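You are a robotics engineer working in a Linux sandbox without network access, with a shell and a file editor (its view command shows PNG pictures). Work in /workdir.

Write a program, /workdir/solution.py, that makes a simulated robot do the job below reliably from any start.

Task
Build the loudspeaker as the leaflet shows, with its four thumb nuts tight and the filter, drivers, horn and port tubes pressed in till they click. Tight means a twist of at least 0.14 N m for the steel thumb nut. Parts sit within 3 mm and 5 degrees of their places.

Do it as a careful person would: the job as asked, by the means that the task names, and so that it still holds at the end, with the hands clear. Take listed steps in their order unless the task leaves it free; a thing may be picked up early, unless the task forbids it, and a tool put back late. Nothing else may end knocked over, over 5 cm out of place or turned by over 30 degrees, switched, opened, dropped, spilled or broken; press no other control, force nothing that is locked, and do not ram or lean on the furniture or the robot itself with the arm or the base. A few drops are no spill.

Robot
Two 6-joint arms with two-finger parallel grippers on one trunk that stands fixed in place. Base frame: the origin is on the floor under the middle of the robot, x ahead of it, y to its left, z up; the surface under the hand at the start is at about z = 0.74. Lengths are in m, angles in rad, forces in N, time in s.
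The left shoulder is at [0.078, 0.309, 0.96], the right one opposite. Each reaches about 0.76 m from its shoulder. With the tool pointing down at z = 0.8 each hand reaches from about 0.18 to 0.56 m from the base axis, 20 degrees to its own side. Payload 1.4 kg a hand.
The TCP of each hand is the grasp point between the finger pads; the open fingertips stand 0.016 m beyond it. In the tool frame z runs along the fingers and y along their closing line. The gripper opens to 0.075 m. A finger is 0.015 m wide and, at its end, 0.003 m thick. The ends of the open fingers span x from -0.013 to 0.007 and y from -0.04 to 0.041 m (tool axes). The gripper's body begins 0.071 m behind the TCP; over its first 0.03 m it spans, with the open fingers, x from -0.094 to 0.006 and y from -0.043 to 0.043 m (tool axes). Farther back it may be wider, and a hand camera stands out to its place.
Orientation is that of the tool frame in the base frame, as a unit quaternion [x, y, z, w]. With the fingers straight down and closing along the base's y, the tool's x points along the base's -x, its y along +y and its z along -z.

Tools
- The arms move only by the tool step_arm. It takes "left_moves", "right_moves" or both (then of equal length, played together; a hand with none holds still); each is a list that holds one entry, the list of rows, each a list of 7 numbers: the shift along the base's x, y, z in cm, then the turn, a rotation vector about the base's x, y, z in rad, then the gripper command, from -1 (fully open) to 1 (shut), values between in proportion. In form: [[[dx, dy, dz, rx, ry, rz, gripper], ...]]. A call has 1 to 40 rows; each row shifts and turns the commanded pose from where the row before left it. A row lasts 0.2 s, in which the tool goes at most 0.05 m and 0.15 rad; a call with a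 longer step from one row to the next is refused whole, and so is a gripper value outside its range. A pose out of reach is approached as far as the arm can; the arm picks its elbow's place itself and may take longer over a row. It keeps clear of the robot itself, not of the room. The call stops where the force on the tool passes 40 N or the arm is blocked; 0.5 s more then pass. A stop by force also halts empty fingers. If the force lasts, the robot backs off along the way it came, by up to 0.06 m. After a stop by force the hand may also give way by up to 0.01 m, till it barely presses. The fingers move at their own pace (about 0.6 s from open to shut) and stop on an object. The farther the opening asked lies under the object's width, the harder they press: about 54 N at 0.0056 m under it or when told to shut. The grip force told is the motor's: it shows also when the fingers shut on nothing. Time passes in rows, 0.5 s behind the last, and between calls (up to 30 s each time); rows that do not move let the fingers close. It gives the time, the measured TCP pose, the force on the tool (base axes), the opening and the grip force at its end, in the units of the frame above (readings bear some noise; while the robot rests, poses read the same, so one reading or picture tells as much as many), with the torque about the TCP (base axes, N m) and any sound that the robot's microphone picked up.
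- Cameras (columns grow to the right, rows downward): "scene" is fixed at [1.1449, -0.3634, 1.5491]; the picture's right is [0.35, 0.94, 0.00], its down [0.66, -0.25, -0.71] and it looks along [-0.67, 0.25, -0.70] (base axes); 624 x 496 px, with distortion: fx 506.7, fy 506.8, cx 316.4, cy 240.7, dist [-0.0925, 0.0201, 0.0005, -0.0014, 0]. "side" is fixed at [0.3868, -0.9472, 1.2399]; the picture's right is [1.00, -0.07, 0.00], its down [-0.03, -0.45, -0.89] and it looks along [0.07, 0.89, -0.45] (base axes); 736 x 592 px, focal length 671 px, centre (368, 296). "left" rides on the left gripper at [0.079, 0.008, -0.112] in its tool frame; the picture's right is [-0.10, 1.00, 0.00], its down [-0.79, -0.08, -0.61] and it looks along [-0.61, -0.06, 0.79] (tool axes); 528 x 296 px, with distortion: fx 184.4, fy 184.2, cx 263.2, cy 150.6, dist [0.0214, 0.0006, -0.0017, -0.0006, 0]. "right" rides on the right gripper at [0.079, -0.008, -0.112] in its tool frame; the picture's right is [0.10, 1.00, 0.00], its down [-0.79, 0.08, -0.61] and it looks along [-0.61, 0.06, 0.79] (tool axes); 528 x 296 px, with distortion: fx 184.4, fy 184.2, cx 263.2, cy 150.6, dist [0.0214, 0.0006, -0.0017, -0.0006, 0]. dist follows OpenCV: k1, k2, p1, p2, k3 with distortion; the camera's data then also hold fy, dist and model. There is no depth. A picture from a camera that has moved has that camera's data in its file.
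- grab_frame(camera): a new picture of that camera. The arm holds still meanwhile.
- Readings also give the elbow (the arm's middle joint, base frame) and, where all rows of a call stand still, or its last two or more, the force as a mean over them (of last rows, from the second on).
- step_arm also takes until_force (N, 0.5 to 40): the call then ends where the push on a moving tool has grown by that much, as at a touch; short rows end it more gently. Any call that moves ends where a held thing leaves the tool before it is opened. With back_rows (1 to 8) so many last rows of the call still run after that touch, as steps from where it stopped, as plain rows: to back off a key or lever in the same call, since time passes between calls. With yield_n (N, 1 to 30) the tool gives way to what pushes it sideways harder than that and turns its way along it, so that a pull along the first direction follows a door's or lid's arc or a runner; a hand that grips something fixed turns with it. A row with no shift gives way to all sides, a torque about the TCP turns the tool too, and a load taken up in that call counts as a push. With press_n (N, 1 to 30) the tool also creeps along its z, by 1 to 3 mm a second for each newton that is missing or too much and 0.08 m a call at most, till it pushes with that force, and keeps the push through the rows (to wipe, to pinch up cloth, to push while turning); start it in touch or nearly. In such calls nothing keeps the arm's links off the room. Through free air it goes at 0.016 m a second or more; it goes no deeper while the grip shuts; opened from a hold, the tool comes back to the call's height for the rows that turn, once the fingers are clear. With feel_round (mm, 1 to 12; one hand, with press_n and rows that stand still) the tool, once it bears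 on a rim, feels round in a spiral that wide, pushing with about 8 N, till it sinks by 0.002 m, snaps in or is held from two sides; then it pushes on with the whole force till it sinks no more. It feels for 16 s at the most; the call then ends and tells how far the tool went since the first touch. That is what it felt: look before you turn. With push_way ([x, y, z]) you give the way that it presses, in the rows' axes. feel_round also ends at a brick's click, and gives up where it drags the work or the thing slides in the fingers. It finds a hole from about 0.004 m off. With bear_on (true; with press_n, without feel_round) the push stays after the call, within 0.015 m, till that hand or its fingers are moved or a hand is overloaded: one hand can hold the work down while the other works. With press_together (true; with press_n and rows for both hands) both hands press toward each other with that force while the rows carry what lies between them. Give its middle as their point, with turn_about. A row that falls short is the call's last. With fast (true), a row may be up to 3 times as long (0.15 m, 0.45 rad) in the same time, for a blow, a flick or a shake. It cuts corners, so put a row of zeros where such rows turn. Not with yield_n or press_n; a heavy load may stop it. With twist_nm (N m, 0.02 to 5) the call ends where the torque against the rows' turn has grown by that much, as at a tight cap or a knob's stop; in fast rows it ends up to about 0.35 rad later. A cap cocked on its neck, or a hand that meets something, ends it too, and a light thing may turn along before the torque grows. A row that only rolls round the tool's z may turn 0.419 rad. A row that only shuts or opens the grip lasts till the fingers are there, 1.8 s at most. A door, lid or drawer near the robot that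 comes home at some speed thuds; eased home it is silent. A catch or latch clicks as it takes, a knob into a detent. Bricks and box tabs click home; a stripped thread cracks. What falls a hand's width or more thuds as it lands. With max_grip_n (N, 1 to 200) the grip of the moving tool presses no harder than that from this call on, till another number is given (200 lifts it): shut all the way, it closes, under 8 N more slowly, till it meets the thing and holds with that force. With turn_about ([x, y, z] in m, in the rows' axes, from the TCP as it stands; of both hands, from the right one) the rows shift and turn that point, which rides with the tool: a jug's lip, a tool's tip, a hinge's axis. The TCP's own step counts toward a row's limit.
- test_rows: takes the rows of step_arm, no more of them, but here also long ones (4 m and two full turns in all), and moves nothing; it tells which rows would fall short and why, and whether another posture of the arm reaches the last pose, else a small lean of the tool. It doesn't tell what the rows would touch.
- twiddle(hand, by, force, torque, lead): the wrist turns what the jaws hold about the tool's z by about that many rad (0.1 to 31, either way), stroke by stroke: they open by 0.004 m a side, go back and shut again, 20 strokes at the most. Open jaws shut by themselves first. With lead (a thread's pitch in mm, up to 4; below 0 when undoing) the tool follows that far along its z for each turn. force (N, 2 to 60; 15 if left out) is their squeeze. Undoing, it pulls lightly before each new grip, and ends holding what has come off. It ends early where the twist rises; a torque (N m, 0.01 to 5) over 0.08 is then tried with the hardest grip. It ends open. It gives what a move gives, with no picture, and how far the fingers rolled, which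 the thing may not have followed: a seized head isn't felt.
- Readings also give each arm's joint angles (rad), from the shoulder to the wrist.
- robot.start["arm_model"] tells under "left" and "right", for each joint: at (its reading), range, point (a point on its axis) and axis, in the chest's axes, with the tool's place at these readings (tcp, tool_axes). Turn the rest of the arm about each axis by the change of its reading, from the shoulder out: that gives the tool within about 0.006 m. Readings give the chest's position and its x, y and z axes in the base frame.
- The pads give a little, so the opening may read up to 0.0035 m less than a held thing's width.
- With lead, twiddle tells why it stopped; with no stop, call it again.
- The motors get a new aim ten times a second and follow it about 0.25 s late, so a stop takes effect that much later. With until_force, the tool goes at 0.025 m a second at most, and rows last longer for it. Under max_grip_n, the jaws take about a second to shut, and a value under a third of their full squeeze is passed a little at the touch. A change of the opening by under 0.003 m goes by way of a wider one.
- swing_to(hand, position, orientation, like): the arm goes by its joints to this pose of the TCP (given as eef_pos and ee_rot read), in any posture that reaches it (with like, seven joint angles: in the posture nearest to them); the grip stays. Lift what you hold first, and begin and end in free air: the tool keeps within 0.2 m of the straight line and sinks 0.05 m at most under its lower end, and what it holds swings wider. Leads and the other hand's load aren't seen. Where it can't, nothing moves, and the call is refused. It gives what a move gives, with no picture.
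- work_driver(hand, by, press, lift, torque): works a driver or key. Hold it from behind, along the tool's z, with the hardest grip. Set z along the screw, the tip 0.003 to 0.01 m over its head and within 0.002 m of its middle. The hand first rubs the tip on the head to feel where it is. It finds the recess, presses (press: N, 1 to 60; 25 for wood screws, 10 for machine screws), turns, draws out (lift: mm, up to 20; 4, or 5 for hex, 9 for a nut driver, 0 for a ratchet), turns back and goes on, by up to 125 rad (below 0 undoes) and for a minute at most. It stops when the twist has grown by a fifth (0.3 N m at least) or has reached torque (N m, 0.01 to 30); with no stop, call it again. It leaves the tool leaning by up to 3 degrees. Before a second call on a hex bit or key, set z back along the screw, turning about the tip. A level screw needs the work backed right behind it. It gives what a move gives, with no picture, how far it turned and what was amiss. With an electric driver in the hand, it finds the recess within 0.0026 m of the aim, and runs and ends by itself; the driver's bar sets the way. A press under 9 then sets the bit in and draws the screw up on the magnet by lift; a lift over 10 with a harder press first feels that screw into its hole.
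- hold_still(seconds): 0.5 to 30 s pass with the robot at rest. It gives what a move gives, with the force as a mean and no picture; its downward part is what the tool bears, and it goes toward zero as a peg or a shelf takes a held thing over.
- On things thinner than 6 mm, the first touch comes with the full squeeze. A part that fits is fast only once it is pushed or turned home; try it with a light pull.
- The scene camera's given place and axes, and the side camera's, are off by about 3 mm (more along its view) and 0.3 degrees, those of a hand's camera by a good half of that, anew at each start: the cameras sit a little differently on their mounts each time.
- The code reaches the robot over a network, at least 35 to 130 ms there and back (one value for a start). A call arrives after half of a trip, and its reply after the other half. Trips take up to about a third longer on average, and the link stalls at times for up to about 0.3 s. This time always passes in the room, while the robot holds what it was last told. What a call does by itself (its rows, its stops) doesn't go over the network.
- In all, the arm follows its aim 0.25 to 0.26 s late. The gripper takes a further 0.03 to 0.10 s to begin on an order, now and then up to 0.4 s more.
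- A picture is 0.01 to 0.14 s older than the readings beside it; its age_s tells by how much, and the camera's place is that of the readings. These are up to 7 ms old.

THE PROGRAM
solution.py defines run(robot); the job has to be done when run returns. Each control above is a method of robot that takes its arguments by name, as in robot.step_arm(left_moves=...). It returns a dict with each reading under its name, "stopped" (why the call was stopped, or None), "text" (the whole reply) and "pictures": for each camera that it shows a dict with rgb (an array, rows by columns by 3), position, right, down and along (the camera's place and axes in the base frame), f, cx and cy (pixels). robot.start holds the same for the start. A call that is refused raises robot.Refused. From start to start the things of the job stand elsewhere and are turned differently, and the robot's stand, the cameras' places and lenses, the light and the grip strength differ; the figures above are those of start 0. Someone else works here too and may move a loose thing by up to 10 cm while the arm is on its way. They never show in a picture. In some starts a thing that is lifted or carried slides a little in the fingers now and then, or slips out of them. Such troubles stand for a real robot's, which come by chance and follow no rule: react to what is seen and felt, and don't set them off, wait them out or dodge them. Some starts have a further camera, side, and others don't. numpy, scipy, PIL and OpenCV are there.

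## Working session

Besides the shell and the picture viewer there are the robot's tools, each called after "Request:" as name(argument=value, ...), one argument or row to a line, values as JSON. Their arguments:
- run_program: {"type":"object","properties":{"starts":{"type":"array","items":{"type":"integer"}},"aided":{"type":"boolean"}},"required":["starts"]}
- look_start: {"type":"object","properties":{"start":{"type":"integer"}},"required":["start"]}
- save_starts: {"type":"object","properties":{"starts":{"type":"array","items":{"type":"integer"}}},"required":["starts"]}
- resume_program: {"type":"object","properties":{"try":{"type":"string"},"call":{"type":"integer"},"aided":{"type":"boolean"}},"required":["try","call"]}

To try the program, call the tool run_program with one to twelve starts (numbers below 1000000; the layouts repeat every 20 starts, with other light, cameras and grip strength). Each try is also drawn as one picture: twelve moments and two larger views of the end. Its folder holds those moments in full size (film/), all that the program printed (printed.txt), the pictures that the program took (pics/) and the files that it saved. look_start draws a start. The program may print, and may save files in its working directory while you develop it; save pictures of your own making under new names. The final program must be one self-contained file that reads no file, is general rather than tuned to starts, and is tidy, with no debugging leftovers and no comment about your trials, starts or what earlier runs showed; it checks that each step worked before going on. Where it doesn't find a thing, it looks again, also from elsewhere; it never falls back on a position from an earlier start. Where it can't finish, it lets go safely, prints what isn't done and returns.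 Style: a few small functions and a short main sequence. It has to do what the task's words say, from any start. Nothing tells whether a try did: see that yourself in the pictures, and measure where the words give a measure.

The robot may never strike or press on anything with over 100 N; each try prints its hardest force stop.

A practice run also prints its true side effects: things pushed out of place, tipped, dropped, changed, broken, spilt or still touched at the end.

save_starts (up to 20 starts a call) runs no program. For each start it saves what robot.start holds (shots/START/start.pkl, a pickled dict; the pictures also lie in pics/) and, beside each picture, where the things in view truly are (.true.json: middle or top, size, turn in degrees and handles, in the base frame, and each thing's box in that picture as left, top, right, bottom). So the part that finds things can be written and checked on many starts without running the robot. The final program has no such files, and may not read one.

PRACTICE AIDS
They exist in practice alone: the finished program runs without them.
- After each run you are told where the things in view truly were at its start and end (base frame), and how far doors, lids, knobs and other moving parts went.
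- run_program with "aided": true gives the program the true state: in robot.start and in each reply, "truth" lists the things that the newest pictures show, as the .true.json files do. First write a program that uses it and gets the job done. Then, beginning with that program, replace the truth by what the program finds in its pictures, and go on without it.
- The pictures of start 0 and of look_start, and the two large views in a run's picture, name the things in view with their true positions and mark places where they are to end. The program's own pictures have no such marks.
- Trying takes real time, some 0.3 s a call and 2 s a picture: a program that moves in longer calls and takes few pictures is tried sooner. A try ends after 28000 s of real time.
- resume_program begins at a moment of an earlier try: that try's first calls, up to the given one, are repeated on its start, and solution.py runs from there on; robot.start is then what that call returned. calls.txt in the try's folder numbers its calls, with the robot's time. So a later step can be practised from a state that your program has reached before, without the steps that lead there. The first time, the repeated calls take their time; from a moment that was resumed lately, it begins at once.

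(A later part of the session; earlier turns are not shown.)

```bash
cd /workdir; for s in 79 70 80 71 78 75 64 77; do echo "-- $s"; awk '/checkpoint 6/,/checkpoint 10/' runs/019_start$s/log.txt | grep -v "stroke\|look \|stopped=\|checkpoint" | cut -c1-150 | head -70; done > /tmp/nuts.txt; wc /tmp/nuts.txt; awk '/-- 79/,/-- 70/' /tmp/nuts.txt
```

```text
  447  6425 34551 /tmp/nuts.txt
-- 79
#222 t=382 TAKE nut right worth 0.99 lean 12 drop 0 [410.0 -334.1 748.1]
  #228 taken [-0.8 -0.8 -0.2] w20.5 F[-2.0 1.5 0.3] Mz-0.07 tilt 0
  #231 held 0.77/24 [-0.3 0.1 -0.5 0.0 0.6 -0.0] vs grasp [-0.3 -0.5 0.6]
  #233 held 0.72/24 [-0.1 -0.0 0.0 -0.0 -0.1 0.0] vs grasp [-0.3 -0.5 0.5]
  #233 lined [0.9 -0.6 10.9] cab [0.4 1.0 10.9] T[0.5 1.3 10.0 6.0 1.0]
    #234 r0.5 f0.5 [-0.7 0.9 6.3] T[-0.4 0.3 6.0 5.0 0.0] w20.5 F[-4.3 -1.2 2.6] Mz-0.05
  #299 let go at [-2.1 1.5 -0.1] T[-0.4 0.3 0.0 2.0 0.0] w20.6 F[-2.0 0.1 -1.6] Mz-0.06
#302 t=611 SET nut seen [-0.8 1.2 -0.6 8.3] T[-0.4 0.3 0.0 2.0 0.0] fast
#302 t=611 TAKE nut right worth 0.99 lean 12 drop 0 [410.6 -381.9 748.1]
  #309 taken [0.4 0.1 -0.1] w20.4 F[0.5 -1.0 -0.4] Mz0.04 tilt 0
  #314 lined [-1.3 -0.2 23.3] cab [-232.1 -129.0 -55.8] T[-230.3 -127.9 -56.0 -2.0 0.0]
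  #315 let go at [-231.7 -126.4 -78.2] T[-229.6 -124.8 -79.0 -2.0 0.0] w20.4 F[0.1 -0.2 1.0] Mz0.03
#318 t=638 TAKE nut left worth 0.87 lean 37 drop 0 [373.4 0.6 748.0]
  #326 taken [0.1 -0.6 0.0] w20.3 F[0.4 0.4 -0.8] Mz0.01 tilt 0
  #329 held 0.75/24 [0.0 0.0 0.1 0.0 -0.9 -0.0] vs grasp [0.0 0.1 -0.9]
  #331 held 0.80/24 [0.0 0.0 0.1 0.0 0.1 -0.0] vs grasp [0.1 0.1 -0.8]
  #333 lined [-0.6 -2.1 15.7] cab [0.3 -2.2 15.7] T[3.6 -2.0 16.0 4.0 1.0]
    #334 r0.5 f0.5 [-2.1 0.7 5.9] T[0.4 -0.3 6.0 5.0 0.0] w20.3 F[3.3 -2.2 1.3] Mz-0.01
  #457 let go at [-8.4 12.6 0.3] T[-1.6 -0.4 0.0 -5.0 0.0] w0.0 F[8.0 -2.1 2.1] Mz-0.09
#460 t=952 SET nut seen [-9.6 12.7 1.6 -42.9] T[-1.6 -0.4 0.0 -5.0 0.0] fast
#460 t=952 TAKE nut right worth 0.99 lean 12 drop 0 [411.1 -429.6 748.2]
  #466 taken [-1.1 0.0 -0.4] w20.7 F[0.1 -1.1 1.9] Mz0.01 tilt 1
  #471 lined [0.6 -0.1 24.6] cab [-139.1 -127.4 -54.5] T[-140.3 -130.2 -63.0 7.0 1.0]
  #472 let go at [-139.5 -127.7 -71.5] T[-141.4 -129.3 -79.0 7.0 1.0] w20.1 F[0.6 0.9 5.0] Mz0.02
#475 t=977 TAKE nut left worth 0.98 lean 12 drop 0 [371.6 -0.2 748.0]
  STRAY left tray [15.1 -0.5 -4.9]
  #481 taken [0.2 -0.5 0.0] w20.1 F[-1.7 0.7 1.1] Mz0.00 tilt 0
  #484 held 0.76/24 [-0.5 0.1 -0.8 0.0 -0.3 -0.0] vs grasp [-0.5 -0.8 -0.3]
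  #486 held 0.79/24 [0.1 0.1 -0.0 0.0 0.0 -0.0] vs grasp [-0.4 -0.8 -0.2]
  #486 lined [-0.0 -0.2 11.1] cab [0.1 -0.1 11.1] T[-1.1 -0.9 10.0 5.0 0.0]
    #487 r0.5 f0.5 [-0.6 0.8 6.6] T[-1.2 0.1 6.0 5.0 0.0] w20.1 F[-1.8 0.7 -2.1] Mz0.06
    #488 r0.5 f0.5 [0.0 0.8 7.3] T[-1.2 0.1 6.0 5.0 0.0] w20.1 F[11.5 -5.4 1.4] Mz0.04
    #489 r2.0 f1.5 [0.1 0.8 7.0] T[-1.2 0.1 6.0 5.0 0.0] w20.1 F[4.9 -3.1 2.2] Mz0.05
    #490 r2.7 f1.5 [0.0 0.9 7.1] T[-1.2 0.1 6.0 4.0 0.0] w20.1 F[2.7 -1.3 0.2] Mz0.01
    #491 r3.6 f1.5 [0.2 1.4 7.2] T[-1.2 0.1 6.0 4.0 0.0] w20.1 F[7.7 -4.9 1.8] Mz0.01
    #492 r4.9 f1.5 [0.3 1.3 7.4] T[-1.2 0.1 6.0 3.0 0.0] w20.1 F[5.1 -4.1 3.1] Mz0.02
    #493 r6.6 f1.5 [0.3 1.9 7.4] T[-1.2 0.1 6.0 3.0 0.0] w20.1 F[12.5 -6.5 2.1] Mz0.03
    #494 r9.0 f1.5 [0.7 2.1 7.4] T[-1.2 0.1 6.0 3.0 0.0] w20.1 F[7.8 -4.8 3.3] Mz0.01
    #495 r12.1 f1.5 [0.9 2.9 6.8] T[-1.2 0.1 6.0 2.0 0.0] w20.1 F[10.5 -5.4 3.0] Mz-0.03
  #497 held 0.79/24 [0.3 0.1 0.4 0.0 -0.3 -0.0] vs grasp [-0.0 -0.4 -0.6]
  #499 held 0.81/24 [-0.0 -0.0 0.1 -0.0 0.1 0.0] vs grasp [-0.1 -0.3 -0.5]
  #501 lined [-0.9 3.0 7.2] cab [-3.0 0.5 7.2] T[1.1 -0.2 6.0 2.0 0.0]
    #502 r0.5 f0.5 [-2.8 1.0 6.9] T[1.1 -0.2 6.0 2.0 0.0] w20.2 F[5.5 -2.8 -1.3] Mz0.04
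    #503 r2.0 f1.5 [-2.4 1.5 7.0] T[1.1 -0.2 6.0 2.0 0.0] w20.2 F[5.8 -4.1 -2.0] Mz0.03
    #504 r2.7 f1.5 [8.2 5.2 17.5] T[11.8 3.7 17.0 3.0 2.0] w20.2 F[-0.4 -0.4 -0.8] Mz-0.01
    #505 r3.6 f1.5 [8.6 6.0 26.4] T[11.7 4.7 25.0 3.0 2.0] w20.2 F[2.4 -1.0 0.6] Mz0.04
    #506 r4.9 f1.5 [8.9 7.3 37.9] T[10.5 6.6 36.0 3.0 2.0] w20.2 F[5.9 -2.1 1.6] Mz-0.02
    #507 r6.6 f1.5 [11.2 8.8 47.8] T[12.3 8.8 45.0 3.0 2.0] w20.2 F[4.3 -1.4 -0.2] Mz-0.01
    #508 r9.0 f1.5 [20.4 6.1 59.5] T[21.6 5.6 56.0 3.0 5.0] w20.2 F[-6.5 2.2 -2.8] Mz-0.01
    #509 r12.1 f1.5 [19.6 4.5 66.4] T[20.7 4.5 63.0 2.0 6.0] w20.2 F[-2.2 0.8 -2.6] Mz0.05
  #511 held 0.71/24 [-0.1 -0.1 0.1 -0.0 0.4 0.0] vs grasp [-0.1 -0.2 -0.1]
  #513 held 0.77/24 [-0.0 -0.0 0.0 0.0 -0.0 -0.0] vs grasp [-0.1 -0.2 -0.1]
  #515 lined [-0.4 -0.9 14.6] cab [0.6 -0.8 14.6] T[3.2 -1.0 13.0 2.0 0.0]
    #516 r0.5 f0.5 [-1.1 0.6 7.8] T[0.1 -0.3 6.0 3.0 0.0] w20.2 F[12.1 -6.2 0.8] Mz-0.01
    #517 r0.5 f0.5 [-1.6 1.7 6.5] T[0.1 -0.3 6.0 3.0 0.0] w20.2 F[-11.3 3.4 -0.7] Mz0.04
    #518 r2.0 f1.5 [-1.2 1.5 6.7] T[0.1 -0.3 6.0 3.0 0.0] w20.2 F[2.5 -1.4 1.7] Mz0.04
    #519 r2.7 f1.5 [-1.4 1.5 6.6] T[0.1 -0.3 6.0 3.0 0.0] w20.2 F[5.2 -2.5 2.4] Mz0.02
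    #520 r3.6 f1.5 [-1.5 1.8 6.2] T[0.1 -0.3 6.0 2.0 0.0] w20.3 F[-3.6 -0.9 1.1] Mz0.05
  #595 let go at [9.7 -13.1 4.2] T[-0.0 0.7 0.0 -4.0 0.0] w0.1 F[1.2 -0.7 -0.3] Mz-0.05
  STRAY nut [-11.3 14.0 6.0]
#598 t=1298 SET nut seen [-0.6 0.4 -0.0 43.8] T[-0.0 0.7 0.0 -4.0 0.0] fast
#598 t=1298 TAKE nut right worth 0.91 lean 27 drop 0 [411.9 -477.6 748.2]
  #605 taken [-1.1 -0.6 0.0] w20.5 F[-0.2 0.2 -0.1] Mz-0.04 tilt 0
  #608 held 0.79/23 [-0.5 -0.0 -0.7 -0.0 0.2 0.0] vs grasp [-0.5 -0.7 0.2]
  #610 held 0.79/23 [-0.1 0.0 -0.1 -0.0 -0.2 0.0] vs grasp [-0.5 -0.8 -0.0]
  #610 lined [-0.4 0.2 10.9] cab [-0.4 -0.3 10.9] T[0.8 1.4 9.0 3.0 1.0]
    #611 r0.5 f0.5 [-1.1 -0.9 7.4] T[-0.1 0.3 6.0 3.0 0.0] w20.5 F[1.8 -0.8 1.8] Mz0.01
    #612 r0.5 f0.5 [-1.0 -0.7 7.2] T[-0.1 0.3 6.0 3.0 0.0] w20.6 F[-5.0 -1.1 0.7] Mz0.09
    #613 r2.0 f1.5 [-0.9 -0.6 7.5] T[-0.1 0.3 6.0 3.0 0.0] w20.6 F[10.4 -2.2 3.9] Mz0.05
    #614 r2.7 f1.5 [-1.3 -0.6 7.0] T[-0.1 0.3 6.0 4.0 0.0] w20.6 F[3.5 -1.1 2.0] Mz0.01
-- 70
```

```bash
cd /workdir; awk '/#610 lined/,/#700/' runs/019_start79/log.txt | grep -v "look \|stopped=\|checkpoint" | cut -c1-150 | head -60; python3 - <<'EOF'
import re,numpy as np
for l in open('/tmp/nuts.txt'):
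    if l.startswith('--'): print(l.strip())
    if 'lined' in l and 'cab [-' in l and abs(float(l.split('cab [')[1].split()[0]))>30: continue
    if 'lined' in l or ' r0.5' in l or ' r2.0' in l or ' r9.0' in l: print(l[:78].rstrip())
EOF
```

```text
  #610 lined [-0.4 0.2 10.9] cab [-0.4 -0.3 10.9] T[0.8 1.4 9.0 3.0 1.0]
    #611 r0.5 f0.5 [-1.1 -0.9 7.4] T[-0.1 0.3 6.0 3.0 0.0] w20.5 F[1.8 -0.8 1.8] Mz0.01
    #612 r0.5 f0.5 [-1.0 -0.7 7.2] T[-0.1 0.3 6.0 3.0 0.0] w20.6 F[-5.0 -1.1 0.7] Mz0.09
    #613 r2.0 f1.5 [-0.9 -0.6 7.5] T[-0.1 0.3 6.0 3.0 0.0] w20.6 F[10.4 -2.2 3.9] Mz0.05
    #614 r2.7 f1.5 [-1.3 -0.6 7.0] T[-0.1 0.3 6.0 4.0 0.0] w20.6 F[3.5 -1.1 2.0] Mz0.01
    #615 r3.6 f1.5 [-1.3 -0.3 7.1] T[-0.1 0.3 6.0 5.0 0.0] w20.6 F[-1.7 -0.9 1.1] Mz0.08
    #616 r4.9 f1.5 [-1.3 0.3 7.2] T[-0.1 0.3 6.0 5.0 0.0] w20.6 F[4.9 -1.3 3.2] Mz0.03
    #617 r6.6 f1.5 [-1.1 0.1 7.5] T[-0.1 0.3 6.0 5.0 0.0] w20.5 F[9.7 -2.8 3.4] Mz0.03
    #618 r9.0 f1.5 [-1.2 0.6 7.8] T[-0.1 0.3 6.0 5.0 0.0] w20.5 F[5.3 -1.8 2.9] Mz-0.01
    #619 r12.1 f1.5 [-1.2 0.5 7.4] T[-0.1 0.3 6.0 4.0 0.0] w20.5 F[5.2 -2.3 3.4] Mz-0.02
  #621 held 0.76/24 [0.4 -0.0 0.5 0.0 -0.8 -0.0] vs grasp [-0.2 -0.3 -0.8]
  #623 held 0.77/24 [-0.0 0.0 -0.0 -0.0 -0.2 0.0] vs grasp [-0.2 -0.3 -1.0]
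  #624 lined [0.4 -0.1 10.0] cab [0.2 0.4 10.0] T[1.7 2.5 8.0 6.0 2.0]
    #625 r0.5 f0.5 [0.2 0.8 9.3] T[1.7 2.5 8.0 6.0 2.0] w20.5 F[4.3 -0.8 2.7] Mz0.04
    #626 r2.0 f1.5 [0.2 1.0 9.0] T[1.7 2.5 8.0 6.0 1.0] w20.5 F[6.0 -0.9 2.4] Mz0.00
    #627 r2.7 f1.5 [0.1 1.6 9.3] T[1.7 2.5 8.0 6.0 1.0] w20.5 F[6.1 -2.0 3.3] Mz0.06
    #628 r3.6 f1.5 [-0.4 3.4 9.1] T[1.6 4.5 8.0 6.0 1.0] w20.5 F[3.5 -0.3 2.0] Mz0.01
    #629 r4.9 f1.5 [-0.4 1.7 9.1] T[1.7 2.5 8.0 6.0 1.0] w20.5 F[5.4 -1.2 2.5] Mz0.03
    #630 r6.6 f1.5 [3.5 4.4 9.2] T[5.5 5.8 8.0 6.0 1.0] w20.5 F[4.4 -1.1 2.4] Mz0.00
    #631 r9.0 f1.5 [-3.5 7.9 6.5] T[-1.9 9.2 5.0 6.0 0.0] w20.5 F[9.0 -0.3 1.7] Mz0.01
    #632 r0.5 f0.5 [-2.7 5.7 6.3] T[-1.9 9.2 5.0 7.0 2.0] w20.5 F[-2.7 0.4 -0.6] Mz0.02
    #633 stroke 0.0 [5.8 3.6 -0.8 0.1 -1.6 0.2] w20.5 F[-3.4 -1.4 -0.8] Mz0.01 true z 832 yaw -43
    #637 stroke 0.3 [3.3 -0.4 1.2 -0.5 -0.7 0.1] w20.0 F[-8.5 -2.1 0.0] Mz0.04 true z 824 yaw -162
    #641 stroke 0.7 [0.8 -6.5 0.9 -1.1 -0.4 -0.1] w20.2 F[-4.6 -1.9 0.5] Mz0.04 true z 826 yaw 80
    #645 stroke 1.0 [-13.1 -4.4 0.7 -1.4 3.4 0.3] w21.0 F[-6.5 -1.5 1.9] Mz0.04 true z 831 yaw -41
    #649 stroke 1.3 [-7.4 2.5 -0.2 0.3 2.0 0.8] w20.1 F[-6.1 -0.1 1.2] Mz-0.02 true z 824 yaw -116
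    #653 stroke 1.7 [-1.5 1.2 1.2 0.2 0.6 0.4] w18.1 F[-2.5 0.3 0.3] Mz0.01 true z 827 yaw 155
PRINT Trying again: the nut is not in the fingers.
#657 t=1444 TROUBLE dev.Trouble: the nut is not in the fingers < check_grip < screw_down < set_in < move_part < fit_part
  #657 let go at [-3.5 -7.0 3.5] T[-26.6 -18.1 0.0 -3.0 0.0] w0.0 F[-1.6 0.8 0.5] Mz0.00
  guess 0.69 [549.0 -297.9 740.0]
#663 t=1451 FOUND nut [549.0 -297.9 740.0] was [577.3 -260.8 830.6] true [560.0 -298.0 740.0 180.0]
#663 t=1451 TAKE nut right worth 0.87 lean 6 drop 0 [549.0 -297.9 740.0]
  #669 taken [-0.9 0.2 0.1] w20.3 F[-2.0 0.8 0.3] Mz-0.04 tilt 179
  #673 lined [0.5 -0.9 24.3] cab [-228.0 235.1 -55.0] T[-227.4 235.4 -54.0 5.0 179.0]
  #674 let go at [-231.2 233.9 -79.8] T[-231.4 235.0 -79.0 5.0 179.0] w20.3 F[-0.1 -1.0 1.6] Mz0.02
#677 t=1477 TAKE nut right worth 0.91 lean 27 drop 0 [370.2 -1.9 748.0]
  #684 taken [-1.3 -1.3 -0.1] w20.1 F[0.6 -1.0 -0.3] Mz0.02 tilt 180
  #687 held 0.62/23 [0.1 -0.0 0.1 -0.0 -0.1 0.0] vs grasp [0.1 0.1 -0.1]
  #689 held 0.76/22 [-0.4 -0.0 -1.7 0.0 9.5 -0.0] vs grasp [0.0 0.0 0.0]
  #690 lined [0.2 0.2 10.1] cab [-0.1 0.3 10.1] T[0.6 4.4 7.0 -6.0 171.0]
    #691 r0.5 f0.5 [-0.9 2.4 9.5] T[-0.4 4.3 7.0 -6.0 170.0] w20.1 F[0.3 -1.2 2.3] Mz0.04
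    #692 r2.0 f1.5 [-1.3 1.9 9.6] T[-0.4 4.3 7.0 -6.0 171.0] w20.1 F[2.9 -1.5 2.8] Mz0.06
    #693 r2.7 f1.5 [-1.5 1.4 9.6] T[-0.3 3.3 7.0 -6.0 171.0] w20.1 F[2.7 -0.7 1.8] Mz0.03
    #694 r3.6 f1.5 [-2.3 0.8 9.2] T[-1.2 2.2 7.0 -6.0 171.0] w20.1 F[3.1 -3.0 1.7] Mz0.02
    #695 r4.9 f1.5 [0.0 0.3 9.3] T[0.8 1.4 7.0 -6.0 171.0] w20.1 F[4.7 -1.2 3.1] Mz-0.01
    #696 r6.6 f1.5 [-1.7 -1.8 2.4] T[-1.0 -0.8 0.0 -7.0 172.0] w20.1 F[4.3 -3.7 0.4] Mz0.04
    #697 stroke 0.0 [-3.1 3.5 -5.3 0.0 0.6 0.4] w20.1 F[-5.5 -1.6 -0.8] Mz0.03 true z 829 yaw 20
    #701 stroke 0.3 [0.9 0.8 -0.2 -0.1 0.2 0.1] w20.0 F[-1.2 -0.9 1.9] Mz0.07 true z 827 yaw -102
    #705 stroke 0.7 [0.1 0.5 1.0 -0.2 0.5 0.3] w20.2 F[-4.5 -1.5 0.2] Mz0.03 true z 827 yaw 141
    #709 stroke 1.0 [0.3 0.7 0.8 -0.2 0.1 0.3] w19.9 F[-3.8 -1.0 0.6] Mz0.08 true z 827 yaw 21
    #713 stroke 1.3 [-0.2 -0.5 0.7 -0.5 -0.0 0.3] w20.3 F[-4.4 -1.2 -0.4] Mz0.05 true z 827 yaw -99
    #717 stroke 1.7 [-0.5 0.1 -0.4 -0.2 0.4 0.1] w19.9 F[-4.7 -0.7 0.4] Mz0.06 true z 827 yaw 141
    #721 stroke 2.0 [0.3 1.1 0.7 -0.1 0.1 0.2] w20.2 F[-12.2 -3.1 0.2] Mz0.10 true z 827 yaw 20
    #725 stroke 2.3 [0.0 0.5 -0.6 -0.2 0.2 0.2] w20.1 F[-13.4 -4.6 -0.4] Mz0.05 true z 827 yaw -100
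    #729 stroke 2.7 [0.4 -0.7 0.2 -0.3 -0.1 0.2] w20.3 F[0.3 -0.8 -0.4] Mz0.02 true z 827 yaw 140
    #733 stroke 3.0 [-0.7 0.2 0.9 -0.3 -0.0 0.2] w20.1 F[6.0 0.7 0.4] Mz0.08 true z 827 yaw 20
    #737 stroke 3.3 [0.1 0.4 0.4 -0.4 0.2 0.1] w20.1 F[-5.5 -1.4 -0.8] Mz0.06 true z 827 yaw -100
    #741 stroke 3.7 [-0.1 -0.2 0.5 -0.4 -0.1 -0.1] w20.3 F[-4.9 -1.8 -0.1] Mz0.03 true z 827 yaw 139
    #745 stroke 4.0 [0.3 0.6 0.2 -0.2 0.1 0.1] w20.2 F[-4.5 -1.8 0.1] Mz0.06 true z 827 yaw 19
-- 79
  #233 lined [0.9 -0.6 10.9] cab [0.4 1.0 10.9] T[0.5 1.3 10.0 6.0 1.0]
    #234 r0.5 f0.5 [-0.7 0.9 6.3] T[-0.4 0.3 6.0 5.0 0.0] w20.5 F[-4.3 -1.2 2.
  #333 lined [-0.6 -2.1 15.7] cab [0.3 -2.2 15.7] T[3.6 -2.0 16.0 4.0 1.0]
    #334 r0.5 f0.5 [-2.1 0.7 5.9] T[0.4 -0.3 6.0 5.0 0.0] w20.3 F[3.3 -2.2 1.3
  #486 lined [-0.0 -0.2 11.1] cab [0.1 -0.1 11.1] T[-1.1 -0.9 10.0 5.0 0.0]
    #487 r0.5 f0.5 [-0.6 0.8 6.6] T[-1.2 0.1 6.0 5.0 0.0] w20.1 F[-1.8 0.7 -2.
    #488 r0.5 f0.5 [0.0 0.8 7.3] T[-1.2 0.1 6.0 5.0 0.0] w20.1 F[11.5 -5.4 1.4
    #489 r2.0 f1.5 [0.1 0.8 7.0] T[-1.2 0.1 6.0 5.0 0.0] w20.1 F[4.9 -3.1 2.2]
    #494 r9.0 f1.5 [0.7 2.1 7.4] T[-1.2 0.1 6.0 3.0 0.0] w20.1 F[7.8 -4.8 3.3]
  #501 lined [-0.9 3.0 7.2] cab [-3.0 0.5 7.2] T[1.1 -0.2 6.0 2.0 0.0]
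    #502 r0.5 f0.5 [-2.8 1.0 6.9] T[1.1 -0.2 6.0 2.0 0.0] w20.2 F[5.5 -2.8 -1.
    #503 r2.0 f1.5 [-2.4 1.5 7.0] T[1.1 -0.2 6.0 2.0 0.0] w20.2 F[5.8 -4.1 -2.
    #508 r9.0 f1.5 [20.4 6.1 59.5] T[21.6 5.6 56.0 3.0 5.0] w20.2 F[-6.5 2.2 -
  #515 lined [-0.4 -0.9 14.6] cab [0.6 -0.8 14.6] T[3.2 -1.0 13.0 2.0 0.0]
    #516 r0.5 f0.5 [-1.1 0.6 7.8] T[0.1 -0.3 6.0 3.0 0.0] w20.2 F[12.1 -6.2 0.
    #517 r0.5 f0.5 [-1.6 1.7 6.5] T[0.1 -0.3 6.0 3.0 0.0] w20.2 F[-11.3 3.4 -0
    #518 r2.0 f1.5 [-1.2 1.5 6.7] T[0.1 -0.3 6.0 3.0 0.0] w20.2 F[2.5 -1.4 1.7
  #610 lined [-0.4 0.2 10.9] cab [-0.4 -0.3 10.9] T[0.8 1.4 9.0 3.0 1.0]
    #611 r0.5 f0.5 [-1.1 -0.9 7.4] T[-0.1 0.3 6.0 3.0 0.0] w20.5 F[1.8 -0.8 1.
    #612 r0.5 f0.5 [-1.0 -0.7 7.2] T[-0.1 0.3 6.0 3.0 0.0] w20.6 F[-5.0 -1.1 0
    #613 r2.0 f1.5 [-0.9 -0.6 7.5] T[-0.1 0.3 6.0 3.0 0.0] w20.6 F[10.4 -2.2 3
-- 70
  #199 lined [0.6 -0.5 12.7] cab [0.5 0.6 12.7] T[2.4 0.3 12.0 4.0 0.0]
    #200 r0.5 f0.5 [-1.2 1.2 7.1] T[1.3 -0.5 6.0 4.0 0.0] w20.7 F[-5.2 -1.4 -2
    #201 r0.5 f0.5 [-0.9 1.0 6.3] T[1.3 -0.5 6.0 4.0 0.0] w20.7 F[-3.3 -0.6 -0
  #308 lined [0.5 -0.2 12.2] cab [0.5 0.0 12.2] T[1.5 -0.9 12.0 0.0 0.0]
    #309 r0.5 f0.5 [-1.0 0.4 6.0] T[-0.4 -0.6 6.0 0.0 0.0] w20.4 F[1.5 -2.6 2.
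  #438 lined [0.3 0.5 10.5] cab [-0.3 0.5 10.5] T[1.7 -0.1 9.0 0.0 1.0]
    #439 r0.5 f0.5 [-1.2 0.5 6.1] T[0.8 0.1 6.0 -1.0 0.0] w20.2 F[-1.2 1.3 -0.
  #529 lined [0.9 -0.3 13.0] cab [0.9 0.3 13.0] T[1.2 -0.3 13.0 -2.0 1.0]
    #530 r0.5 f0.5 [-0.6 1.0 5.9] T[0.2 -0.2 6.0 -2.0 0.0] w20.2 F[-4.2 -0.9 1
-- 80
  #224 lined [-0.5 0.5 12.8] cab [-0.4 -0.6 12.8] T[0.6 -0.6 12.0 3.0 0.0]
    #225 r0.5 f0.5 [-1.0 0.3 6.7] T[-0.4 -0.7 6.0 3.0 0.0] w20.7 F[-0.2 -1.0 1
    #226 r0.5 f0.5 [-0.6 -0.0 7.0] T[-0.4 -0.7 6.0 3.0 0.0] w20.7 F[2.0 -0.4 1
    #227 r2.0 f1.5 [-1.3 0.5 6.4] T[-0.4 -0.7 6.0 3.0 0.0] w20.7 F[4.5 -1.0 2.
  #326 lined [0.3 -1.0 11.8] cab [0.6 -0.9 11.8] T[2.6 -1.2 11.0 7.0 1.0]
    #327 r0.5 f0.5 [-0.9 0.1 7.2] T[0.5 -0.3 6.0 7.0 0.0] w20.7 F[3.6 -1.9 3.3
    #328 r0.5 f0.5 [-0.5 0.1 7.5] T[0.5 -0.3 6.0 -7.0 0.0] w20.7 F[4.2 -1.7 2.
    #329 r2.0 f1.5 [-0.3 1.3 6.7] T[0.5 -0.3 6.0 -7.0 0.0] w20.7 F[4.0 -2.5 1.
  #534 lined [1.1 0.2 13.7] cab [0.5 1.0 13.7] T[3.1 2.5 13.0 -6.0 1.0]
    #535 r0.5 f0.5 [-0.3 0.8 8.7] T[2.2 1.4 8.0 -6.0 1.0] w20.5 F[-0.5 0.9 1.2
    #536 r0.5 f0.5 [-0.6 -0.0 8.9] T[2.2 1.4 8.0 -6.0 1.0] w20.5 F[0.4 -0.8 1.
    #537 r2.0 f1.5 [-1.7 0.4 7.1] T[1.2 0.3 6.0 -6.0 0.0] w20.5 F[7.6 -4.9 1.9
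  #626 lined [-1.0 -0.2 10.6] cab [-0.2 -1.0 10.6] T[-1.2 -1.3 10.0 1.0 0.0]
    #627 r0.5 f0.5 [-0.9 -0.0 6.6] T[-1.2 -0.3 6.0 1.0 0.0] w20.5 F[3.1 -1.4 2
    #628 r0.5 f0.5 [-0.9 0.2 6.0] T[-1.2 -0.3 6.0 1.0 0.0] w20.5 F[-3.8 -0.4 -
-- 71
  #230 lined [0.9 0.1 11.6] cab [-0.3 0.8 11.6] T[-0.5 1.3 9.0 5.0 0.0]
    #231 r0.5 f0.5 [-1.1 -0.8 7.3] T[-0.4 0.3 6.0 5.0 0.0] w20.5 F[-3.9 -0.6 3
    #232 r0.5 f0.5 [-1.4 -0.4 7.0] T[-0.4 0.3 6.0 5.0 0.0] w20.5 F[-8.1 -2.0 0
    #233 r2.0 f1.5 [-1.3 -0.4 7.4] T[-0.4 0.3 6.0 5.0 0.0] w20.5 F[2.2 -0.5 0.
    #238 r9.0 f1.5 [-1.2 0.7 6.6] T[-0.4 0.3 6.0 -7.0 0.0] w20.1 F[3.0 -1.3 1.
  #329 lined [0.8 -0.5 13.2] cab [0.9 -0.3 13.2] T[3.5 -1.0 13.0 -6.0 0.0]
    #330 r0.5 f0.5 [-0.7 1.6 5.4] T[1.4 -0.2 6.0 -6.0 0.0] w20.6 F[0.6 0.3 1.8
  #528 lined [-0.1 -0.0 16.1] cab [-0.0 -0.1 16.1] T[2.0 0.9 16.0 0.0 1.0]
    #529 r0.5 f0.5 [-0.2 0.5 7.6] T[2.1 -0.1 8.0 0.0 1.0] w20.6 F[-0.4 0.7 -0.
    #530 r0.5 f0.5 [0.1 0.7 5.6] T[-1.2 0.1 6.0 1.0 0.0] w20.6 F[8.1 -4.7 2.2]
  #628 lined [-0.6 0.6 11.6] cab [-0.7 -0.5 11.6] T[2.0 2.0 10.0 0.0 1.0]
    #629 r0.5 f0.5 [-0.7 -0.9 6.9] T[-2.1 0.1 6.0 -1.0 0.0] w20.6 F[-6.2 -1.3
    #630 r0.5 f0.5 [-0.8 -0.6 6.6] T[-2.1 0.1 6.0 -1.0 0.0] w20.6 F[-4.7 -0.5
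    #631 r2.0 f1.5 [-0.7 -1.0 7.0] T[-2.1 0.1 6.0 0.0 0.0] w20.6 F[5.5 -2.1 2.
    #636 r9.0 f1.5 [-0.6 0.3 7.9] T[-2.1 0.1 6.0 1.0 0.0] w20.5 F[11.4 -2.7 2.
  #643 lined [1.1 1.3 10.0] cab [-1.1 1.3 10.0] T[0.9 2.9 8.0 3.0 1.0]
    #644 r0.5 f0.5 [0.3 1.2 9.2] T[1.9 3.0 8.0 2.0 1.0] w20.5 F[3.3 -1.0 1.1]
    #645 r2.0 f1.5 [-0.5 1.0 9.6] T[1.0 1.9 8.0 2.0 1.0] w20.5 F[5.5 -0.2 2.5]
    #650 r9.0 f1.5 [-0.4 0.5 7.5] T[1.2 -0.1 6.0 3.0 0.0] w20.5 F[8.7 -1.7 2.3
-- 78
  #219 lined [-0.0 0.3 11.8] cab [-0.3 -0.1 11.8] T[1.8 -0.7 11.0 6.0 1.0]
    #220 r0.5 f0.5 [-1.5 1.3 6.2] T[0.7 0.1 6.0 5.0 0.0] w20.3 F[0.0 -1.4 3.4]
  #310 lined [0.2 0.5 9.5] cab [0.0 0.6 9.5] T[0.3 -0.0 10.0 -5.0 1.0]
    #311 r0.5 f0.5 [-1.2 1.5 5.0] T[-0.7 -0.1 6.0 -5.0 0.0] w20.5 F[-13.7 6.6
  #502 lined [-0.7 1.1 10.2] cab [-1.3 0.0 10.2] T[0.6 -0.2 10.0 1.0 0.0]
    #503 r0.5 f0.5 [0.9 0.1 8.8] T[2.6 0.1 8.0 1.0 1.0] w20.5 F[2.0 -1.8 0.2]
    #504 r2.0 f1.5 [-1.4 0.9 6.6] T[-0.4 -0.3 6.0 1.0 0.0] w20.5 F[4.3 -3.6 0.
    #505 r0.5 f0.5 [-1.4 0.3 6.8] T[-0.4 -0.3 6.0 1.0 0.0] w20.5 F[5.9 -3.7 1.
    #506 r2.0 f1.5 [-1.6 0.6 6.5] T[-0.4 -0.3 6.0 0.0 0.0] w20.5 F[3.0 -2.2 0.
  #615 lined [-0.2 0.6 6.6] cab [-0.7 -0.1 6.6] T[0.4 0.3 6.0 -2.0 0.0]
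    #616 r0.5 f0.5 [-0.4 0.0 6.8] T[0.4 0.3 6.0 -3.0 0.0] w20.5 F[7.0 -1.7 1.6
    #617 r2.0 f1.5 [-0.5 0.4 6.4] T[0.4 0.3 6.0 -2.0 0.0] w20.5 F[8.3 -2.1 1.9
-- 75
  #212 lined [-0.4 0.2 11.9] cab [-0.2 -0.4 11.9] T[-0.4 0.3 11.0 -3.0 1.0]
    #213 r0.5 f0.5 [-0.6 1.5 6.5] T[-1.4 0.4 6.0 -4.0 0.0] w20.2 F[5.7 0.8 1.0
    #214 r0.5 f0.5 [-0.7 1.1 6.8] T[-1.4 0.4 6.0 -4.0 0.0] w20.2 F[8.6 -1.3 2.
    #215 r2.0 f1.5 [-1.0 1.0 6.4] T[-1.4 0.4 6.0 -4.0 0.0] w20.2 F[3.5 0.2 1.6
  #307 lined [0.4 0.7 12.4] cab [0.1 0.8 12.4] T[-0.7 1.3 12.0 3.0 1.0]
    #308 r0.5 f0.5 [-1.2 -0.1 5.4] T[-1.8 0.4 6.0 3.0 0.0] w20.4 F[2.8 -2.3 3.
  #435 lined [-0.6 -0.1 11.7] cab [-0.3 -0.6 11.7] T[-0.5 -1.2 12.0 6.0 1.0]
    #436 r0.5 f0.5 [-0.5 -0.3 7.6] T[-1.6 -2.0 8.0 6.0 1.0] w20.5 F[-0.2 -1.3
    #437 r0.5 f0.5 [-0.1 -0.6 7.7] T[-0.6 -2.2 8.0 6.0 1.0] w20.5 F[6.7 -3.4 0
    #438 r2.0 f1.5 [-0.5 1.3 5.5] T[-1.3 -0.1 6.0 6.0 0.0] w20.5 F[0.7 -0.5 -0
  #522 lined [-0.5 0.1 10.3] cab [-0.4 -0.3 10.3] T[2.4 0.9 9.0 -3.0 1.0]
    #523 r0.5 f0.5 [-0.6 -0.9 6.9] T[-1.8 -0.7 6.0 -5.0 0.0] w20.5 F[2.1 -1.9
    #524 r0.5 f0.5 [-0.6 -0.7 6.7] T[-0.8 -0.9 6.0 -5.0 0.0] w20.5 F[-2.0 0.1
    #525 r2.0 f1.5 [-0.9 -0.8 5.6] T[-0.8 -0.9 6.0 -5.0 0.0] w20.5 F[-11.4 1.0
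-- 64
  #201 lined [-0.5 1.1 11.6] cab [-1.1 -0.5 11.6] T[-0.8 1.4 11.0 -6.0 1.0]
    #202 r0.5 f0.5 [1.9 1.8 8.3] T[1.2 1.2 8.0 -6.0 1.0] w20.7 F[6.7 -0.4 0.9]
    #203 r0.5 f0.5 [1.1 1.5 8.4] T[1.2 1.2 8.0 -6.0 1.0] w20.7 F[-3.8 -0.3 -0.
    #204 r2.0 f1.5 [1.2 2.3 8.3] T[1.2 2.2 8.0 -7.0 1.0] w20.7 F[10.4 -0.2 2.1
  #300 lined [0.1 -0.6 8.9] cab [0.3 -0.5 8.9] T[1.9 -0.5 8.0 5.0 1.0]
    #301 r0.5 f0.5 [-0.2 0.2 6.0] T[1.9 -0.5 6.0 5.0 0.0] w20.2 F[-1.6 -0.2 1.
  #439 lined [-0.1 -0.7 13.4] cab [0.6 -0.4 13.4] T[0.4 -1.4 12.0 -6.0 5.0]
    #440 r0.5 f0.5 [-0.4 1.2 5.2] T[-0.5 -0.3 6.0 7.0 0.0] w20.5 F[1.8 -0.5 0.
  #496 lined [-1.0 -0.6 13.1] cab [-0.2 -1.1 13.1] T[0.4 -0.7 13.0 -1.0 1.0]
    #497 r0.5 f0.5 [-0.6 -0.0 5.8] T[0.5 0.3 6.0 -1.0 0.0] w20.6 F[-13.7 0.5 -
-- 77
  #253 lined [-0.2 0.3 12.8] cab [-0.3 -0.2 12.8] T[-0.7 0.3 11.0 2.0 5.0]
    #254 r0.5 f0.5 [-0.4 -0.1 7.0] T[-0.7 0.3 6.0 1.0 5.0] w20.3 F[1.8 0.2 1.9
    #255 r0.5 f0.5 [-0.9 -0.5 6.6] T[-0.7 -0.7 6.0 2.0 5.0] w20.3 F[-4.6 -0.8
    #256 r2.0 f1.5 [-0.8 0.2 6.0] T[-0.7 0.3 6.0 2.0 0.0] w20.3 F[3.5 0.1 2.0]
  #343 lined [0.2 -0.0 14.8] cab [0.2 0.1 14.8] T[1.6 0.7 14.0 2.0 1.0]
    #344 r0.5 f0.5 [-1.3 0.0 8.0] T[-0.4 0.6 6.0 2.0 0.0] w20.6 F[11.4 -5.5 2.
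    #345 r0.5 f0.5 [-1.7 -0.3 6.8] T[-0.4 0.6 6.0 2.0 0.0] w20.4 F[0.7 -1.4 2.
    #346 r2.0 f1.5 [-1.9 0.1 6.3] T[-0.4 0.6 6.0 2.0 0.0] w20.4 F[-0.6 -1.5 1.
  #502 lined [-0.2 -0.1 13.2] cab [0.0 -0.3 13.2] T[0.5 -0.1 12.0 2.0 0.0]
    #503 r0.5 f0.5 [-0.9 0.0 6.8] T[-1.5 -0.2 6.0 2.0 0.0] w20.7 F[-3.7 0.7 -1
    #504 r0.5 f0.5 [-0.9 0.4 7.0] T[-1.5 -0.2 6.0 2.0 0.0] w20.7 F[1.9 -1.7 -0
    #505 r2.0 f1.5 [-0.7 0.5 6.4] T[-1.5 -0.2 6.0 2.0 0.0] w20.7 F[-4.7 -0.8 -
  #600 lined [-0.4 1.1 7.3] cab [-1.1 0.1 7.3] T[0.5 0.2 6.0 1.0 0.0]
    #601 r0.5 f0.5 [-0.9 0.2 7.3] T[0.5 0.2 6.0 1.0 0.0] w20.4 F[0.0 -0.3 1.0]
    #602 r2.0 f1.5 [-0.8 0.5 7.2] T[0.5 0.2 6.0 1.0 0.0] w20.4 F[12.9 -1.1 2.0
    #607 r9.0 f1.5 [-1.0 1.1 7.1] T[0.5 0.2 6.0 3.0 0.0] w20.3 F[10.6 -1.9 2.0
  #614 lined [0.2 1.5 12.9] cab [-1.3 0.8 12.9] T[0.4 2.2 12.0 4.0 1.0]
    #615 r0.5 f0.5 [0.5 0.1 9.1] T[2.5 1.3 8.0 3.0 1.0] w20.4 F[-4.3 0.2 -1.3]
    #616 r0.5 f0.5 [0.5 0.5 8.5] T[2.5 1.3 8.0 3.0 2.0] w20.4 F[0.9 -1.2 1.9]
    #617 r2.0 f1.5 [-1.1 0.1 6.4] T[0.5 0.2 6.0 4.0 0.0] w20.3 F[-9.7 -0.3 -1.
```

```bash
cd /workdir; grep -il crack runs/019*/log.txt; for s in 79 70 80 71 78 75 64 77; do echo "-- $s"; grep "TROUBLE\|FOUND\|SET pad\|SET brace\|SET baffle" runs/019_start$s/log.txt | cut -c1-150 | head -14; done
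```

```text
-- 79
#85 t=133 SET brace seen [-0.3 0.5 0.4 -0.2] T[0.1 0.8 0.0 0.0 0.0] 
#130 t=213 SET brace seen [0.0 -0.1 0.9 -0.0] T[-0.1 0.2 0.0 0.0 0.0] 
#137 t=230 TROUBLE dev.Trouble: the pad is not where it was < sight < grasp < move_part < fit_part
#142 t=239 FOUND pad [458.9 -419.7 747.6] was [485.8 -367.4 748.3] true [467.0 -419.0 748.0 0.0]
#182 t=318 SET pad seen [2.3 -0.3 -0.3 -0.2] T[2.7 0.6 0.0 -1.0 0.0] 
#204 t=357 SET pad seen [-0.1 -0.0 -0.1 -0.3] T[-0.7 -0.5 0.0 -1.0 0.0] 
#222 t=382 SET baffle seen [0.5 -0.2 -1.3 -0.1] T[1.1 -0.9 0.0 0.0 0.0] 
#657 t=1444 TROUBLE dev.Trouble: the nut is not in the fingers < check_grip < screw_down < set_in < move_part < fit_part
#663 t=1451 FOUND nut [549.0 -297.9 740.0] was [577.3 -260.8 830.6] true [560.0 -298.0 740.0 180.0]
#816 t=1841 TROUBLE dev.Trouble: the nut does not get tight < screw_down < set_in < move_part < fit_part
#826 t=1855 FOUND nut [577.2 -255.8 827.9] was [581.8 -254.3 826.9] true [590.0 -254.0 827.0 180.0]
#964 t=2224 TROUBLE dev.Trouble: the nut does not get tight < screw_down < set_in < move_part < fit_part
#976 t=2242 FOUND nut [577.8 -253.5 827.8] was [582.0 -254.4 826.8] true [591.0 -254.0 827.0 180.0]
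#1116 t=2604 TROUBLE dev.Trouble: the nut does not get tight < screw_down < set_in < move_part < fit_part
-- 70
#84 t=138 SET brace seen [-0.6 -0.2 0.2 -0.6] T[-0.6 0.6 0.0 0.0 0.0] 
#119 t=196 SET brace seen [0.4 0.8 0.3 0.5] T[-0.4 -0.5 0.0 0.0 0.0] 
#153 t=262 SET pad seen [-1.5 -1.8 -0.2 -0.1] T[-1.5 -1.8 0.0 0.0 0.0] 
#170 t=298 SET pad seen [1.4 -0.0 -0.2 -0.5] T[2.2 -0.3 0.0 0.0 0.0] 
#187 t=325 SET baffle seen [0.7 0.1 -1.1 -0.0] T[0.9 -1.1 0.0 0.0 0.0] 
-- 80
#104 t=163 SET brace seen [0.3 -0.8 -0.9 0.2] T[0.1 0.2 0.0 0.0 0.0] 
#143 t=227 SET brace seen [-0.0 -0.5 0.6 0.1] T[-0.1 -0.2 0.0 0.0 0.0] 
#174 t=290 SET pad seen [-0.4 2.3 -0.2 -0.1] T[-0.5 1.2 0.0 0.0 0.0] 
#192 t=325 SET pad seen [-1.3 -0.6 -0.3 -0.6] T[-1.5 -1.4 0.0 -1.0 0.0] 
#212 t=355 SET baffle seen [1.0 -0.5 -0.5 -0.0] T[1.1 -0.9 0.0 0.0 0.0] 
#517 t=1052 TROUBLE dev.Trouble: the nut is not where it was < sight < grasp < move_part < fit_part
#522 t=1059 FOUND nut [369.2 -36.2 748.0] was [406.7 5.7 748.0] true [365.0 -35.0 748.0 0.0]
#920 t=1876 TROUBLE dev.Trouble: the driver does not go in < set_in < move_part < fit_part
#933 t=1901 FOUND driver [458.8 203.4 747.4] was [458.7 203.3 748.1] true [451.0 206.0 748.0 0.0]
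-- 71
#101 t=154 SET brace seen [-0.7 0.2 -0.0 -0.6] T[0.1 -0.2 0.0 0.0 0.0] 
#138 t=210 SET brace seen [0.2 1.1 1.9 0.8] T[-0.1 -0.8 0.0 0.0 0.0] 
#173 t=273 SET pad seen [0.8 1.9 0.0 0.2] T[1.7 0.6 0.0 0.0 0.0] 
#199 t=314 SET pad seen [0.4 0.7 0.2 -0.3] T[0.3 -0.4 0.0 0.0 0.0] 
#219 t=343 SET baffle seen [1.2 -0.9 -2.0 -0.1] T[1.1 -0.9 0.0 0.0 0.0] 
#668 t=1407 TROUBLE dev.Trouble: the nut does not go in < set_in < move_part < fit_part
#683 t=1429 FOUND nut [415.3 -477.9 747.3] was [414.9 -477.1 748.2] true [422.0 -477.0 748.0 0.0]
#1019 t=2013 TROUBLE dev.Trouble: the driver does not go in < set_in < move_part < fit_part
#1033 t=2037 FOUND driver [377.3 2.9 748.0] was [377.6 3.2 747.5] true [381.0 3.0 748.0 0.0]
-- 78
#97 t=148 SET brace seen [-0.8 0.0 0.5 -0.4] T[-0.7 -0.2 0.0 0.0 0.0] 
#134 t=205 SET brace seen [1.2 -0.4 2.4 0.3] T[-0.1 -0.9 0.0 0.0 0.0] 
#164 t=268 SET pad seen [-0.6 2.5 -0.1 -0.5] T[-1.0 0.7 0.0 0.0 0.0] 
#164 t=268 TROUBLE dev.Trouble: neither arm can bring the pad to its place < plan_route < move_part < fit_part
#170 t=289 FOUND pad [569.1 24.0 752.0] was [568.6 25.0 751.8] true [571.0 23.0 752.0 0.0]
#189 t=324 SET pad seen [-1.1 0.3 -0.1 -0.5] T[0.0 -0.8 0.0 0.0 0.0] 
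#207 t=349 SET baffle seen [0.9 0.5 -1.1 -0.1] T[1.1 -0.9 0.0 0.0 0.0] 
-- 75
#81 t=135 SET brace seen [-0.6 1.0 0.9 -0.2] T[-0.7 0.2 0.0 0.0 0.0] 
#120 t=199 SET brace seen [0.0 -0.9 0.4 -0.2] T[-0.2 -0.1 0.0 0.0 0.0] 
#151 t=262 SET pad seen [-1.8 -1.0 -0.3 0.4] T[-1.2 -1.1 0.0 0.0 0.0] 
#173 t=304 SET pad seen [-0.3 0.2 -0.3 0.4] T[-1.0 -0.7 0.0 0.0 0.0] 
#190 t=332 SET baffle seen [0.2 0.1 -1.0 0.0] T[1.0 -0.1 0.0 0.0 0.0] 
#197 t=344 TROUBLE dev.Trouble: the nut is not where it was < sight < grasp < move_part < fit_part
#202 t=351 FOUND nut [458.1 -377.3 747.6] was [419.6 -331.9 748.3] true [457.0 -378.0 748.0 0.0]
-- 64
#88 t=142 SET brace seen [-0.2 -0.4 0.2 -0.0] T[0.1 0.2 0.0 0.0 0.0] 
#120 t=195 SET brace seen [0.6 1.3 1.0 0.5] T[-0.1 0.8 0.0 0.0 0.0] 
#150 t=256 SET pad seen [0.9 -0.6 -0.3 0.3] T[1.3 0.3 0.0 0.0 0.0] 
#170 t=296 SET pad seen [1.0 0.6 -0.4 -0.1] T[0.7 -0.5 0.0 0.0 0.0] 
#189 t=329 SET baffle seen [0.3 0.8 -1.1 0.1] T[1.1 0.9 0.0 0.0 0.0] 
-- 77
#130 t=192 SET brace seen [-0.5 1.2 1.0 0.1] T[0.1 -0.9 0.0 0.0 0.0] 
#167 t=251 SET brace seen [-0.0 0.4 1.1 0.2] T[-1.0 -0.2 0.0 0.0 0.0] 
#198 t=317 SET pad seen [0.4 -1.7 -0.2 -0.1] T[0.3 -0.9 0.0 0.0 0.0] 
#222 t=360 SET pad seen [-1.2 -0.5 -0.0 -0.3] T[-2.3 -1.1 0.0 -1.0 0.0] 
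#241 t=388 SET baffle seen [0.6 -0.3 -1.5 -0.1] T[0.0 -1.0 0.0 0.0 0.0] 
#906 t=1815 TROUBLE dev.Trouble: the driver does not go in < set_in < move_part < fit_part
#912 t=1823 FOUND driver [555.3 -199.8 791.4] was [551.6 -200.9 825.4] true [563.0 -202.0 791.0 0.0]
```

```bash
cd /workdir; for s in 79 70 80 71 78 75 64 77; do echo -n "$s: "; grep "== checkpoint" runs/019_start$s/log.txt | sed 's/.*t=//' | awk '{printf "%d ", $1-p; p=$1}'; echo; done
```

```text
79: 35 36 62 79 104 38 25 228 341 345 
70: 40 37 60 57 66 36 27 274 342 282 300 32 59 34 27 53 66 
80: 37 61 65 64 62 35 29 252 403 316 290 320 58 33 33 57 66 
71: 35 59 59 56 62 41 28 255 403 289 414 34 331 34 34 61 60 
78: 35 58 54 57 83 34 25 240 389 300 285 30 59 34 29 59 80 
75: 38 36 59 63 63 41 27 257 329 250 321 33 63 33 29 57 65 
64: 37 39 65 53 60 40 33 245 356 190 332 31 60 32 27 61 75 
77: 37 99 56 58 66 42 28 237 325 295 323 277 62 36 30 58 60 
```

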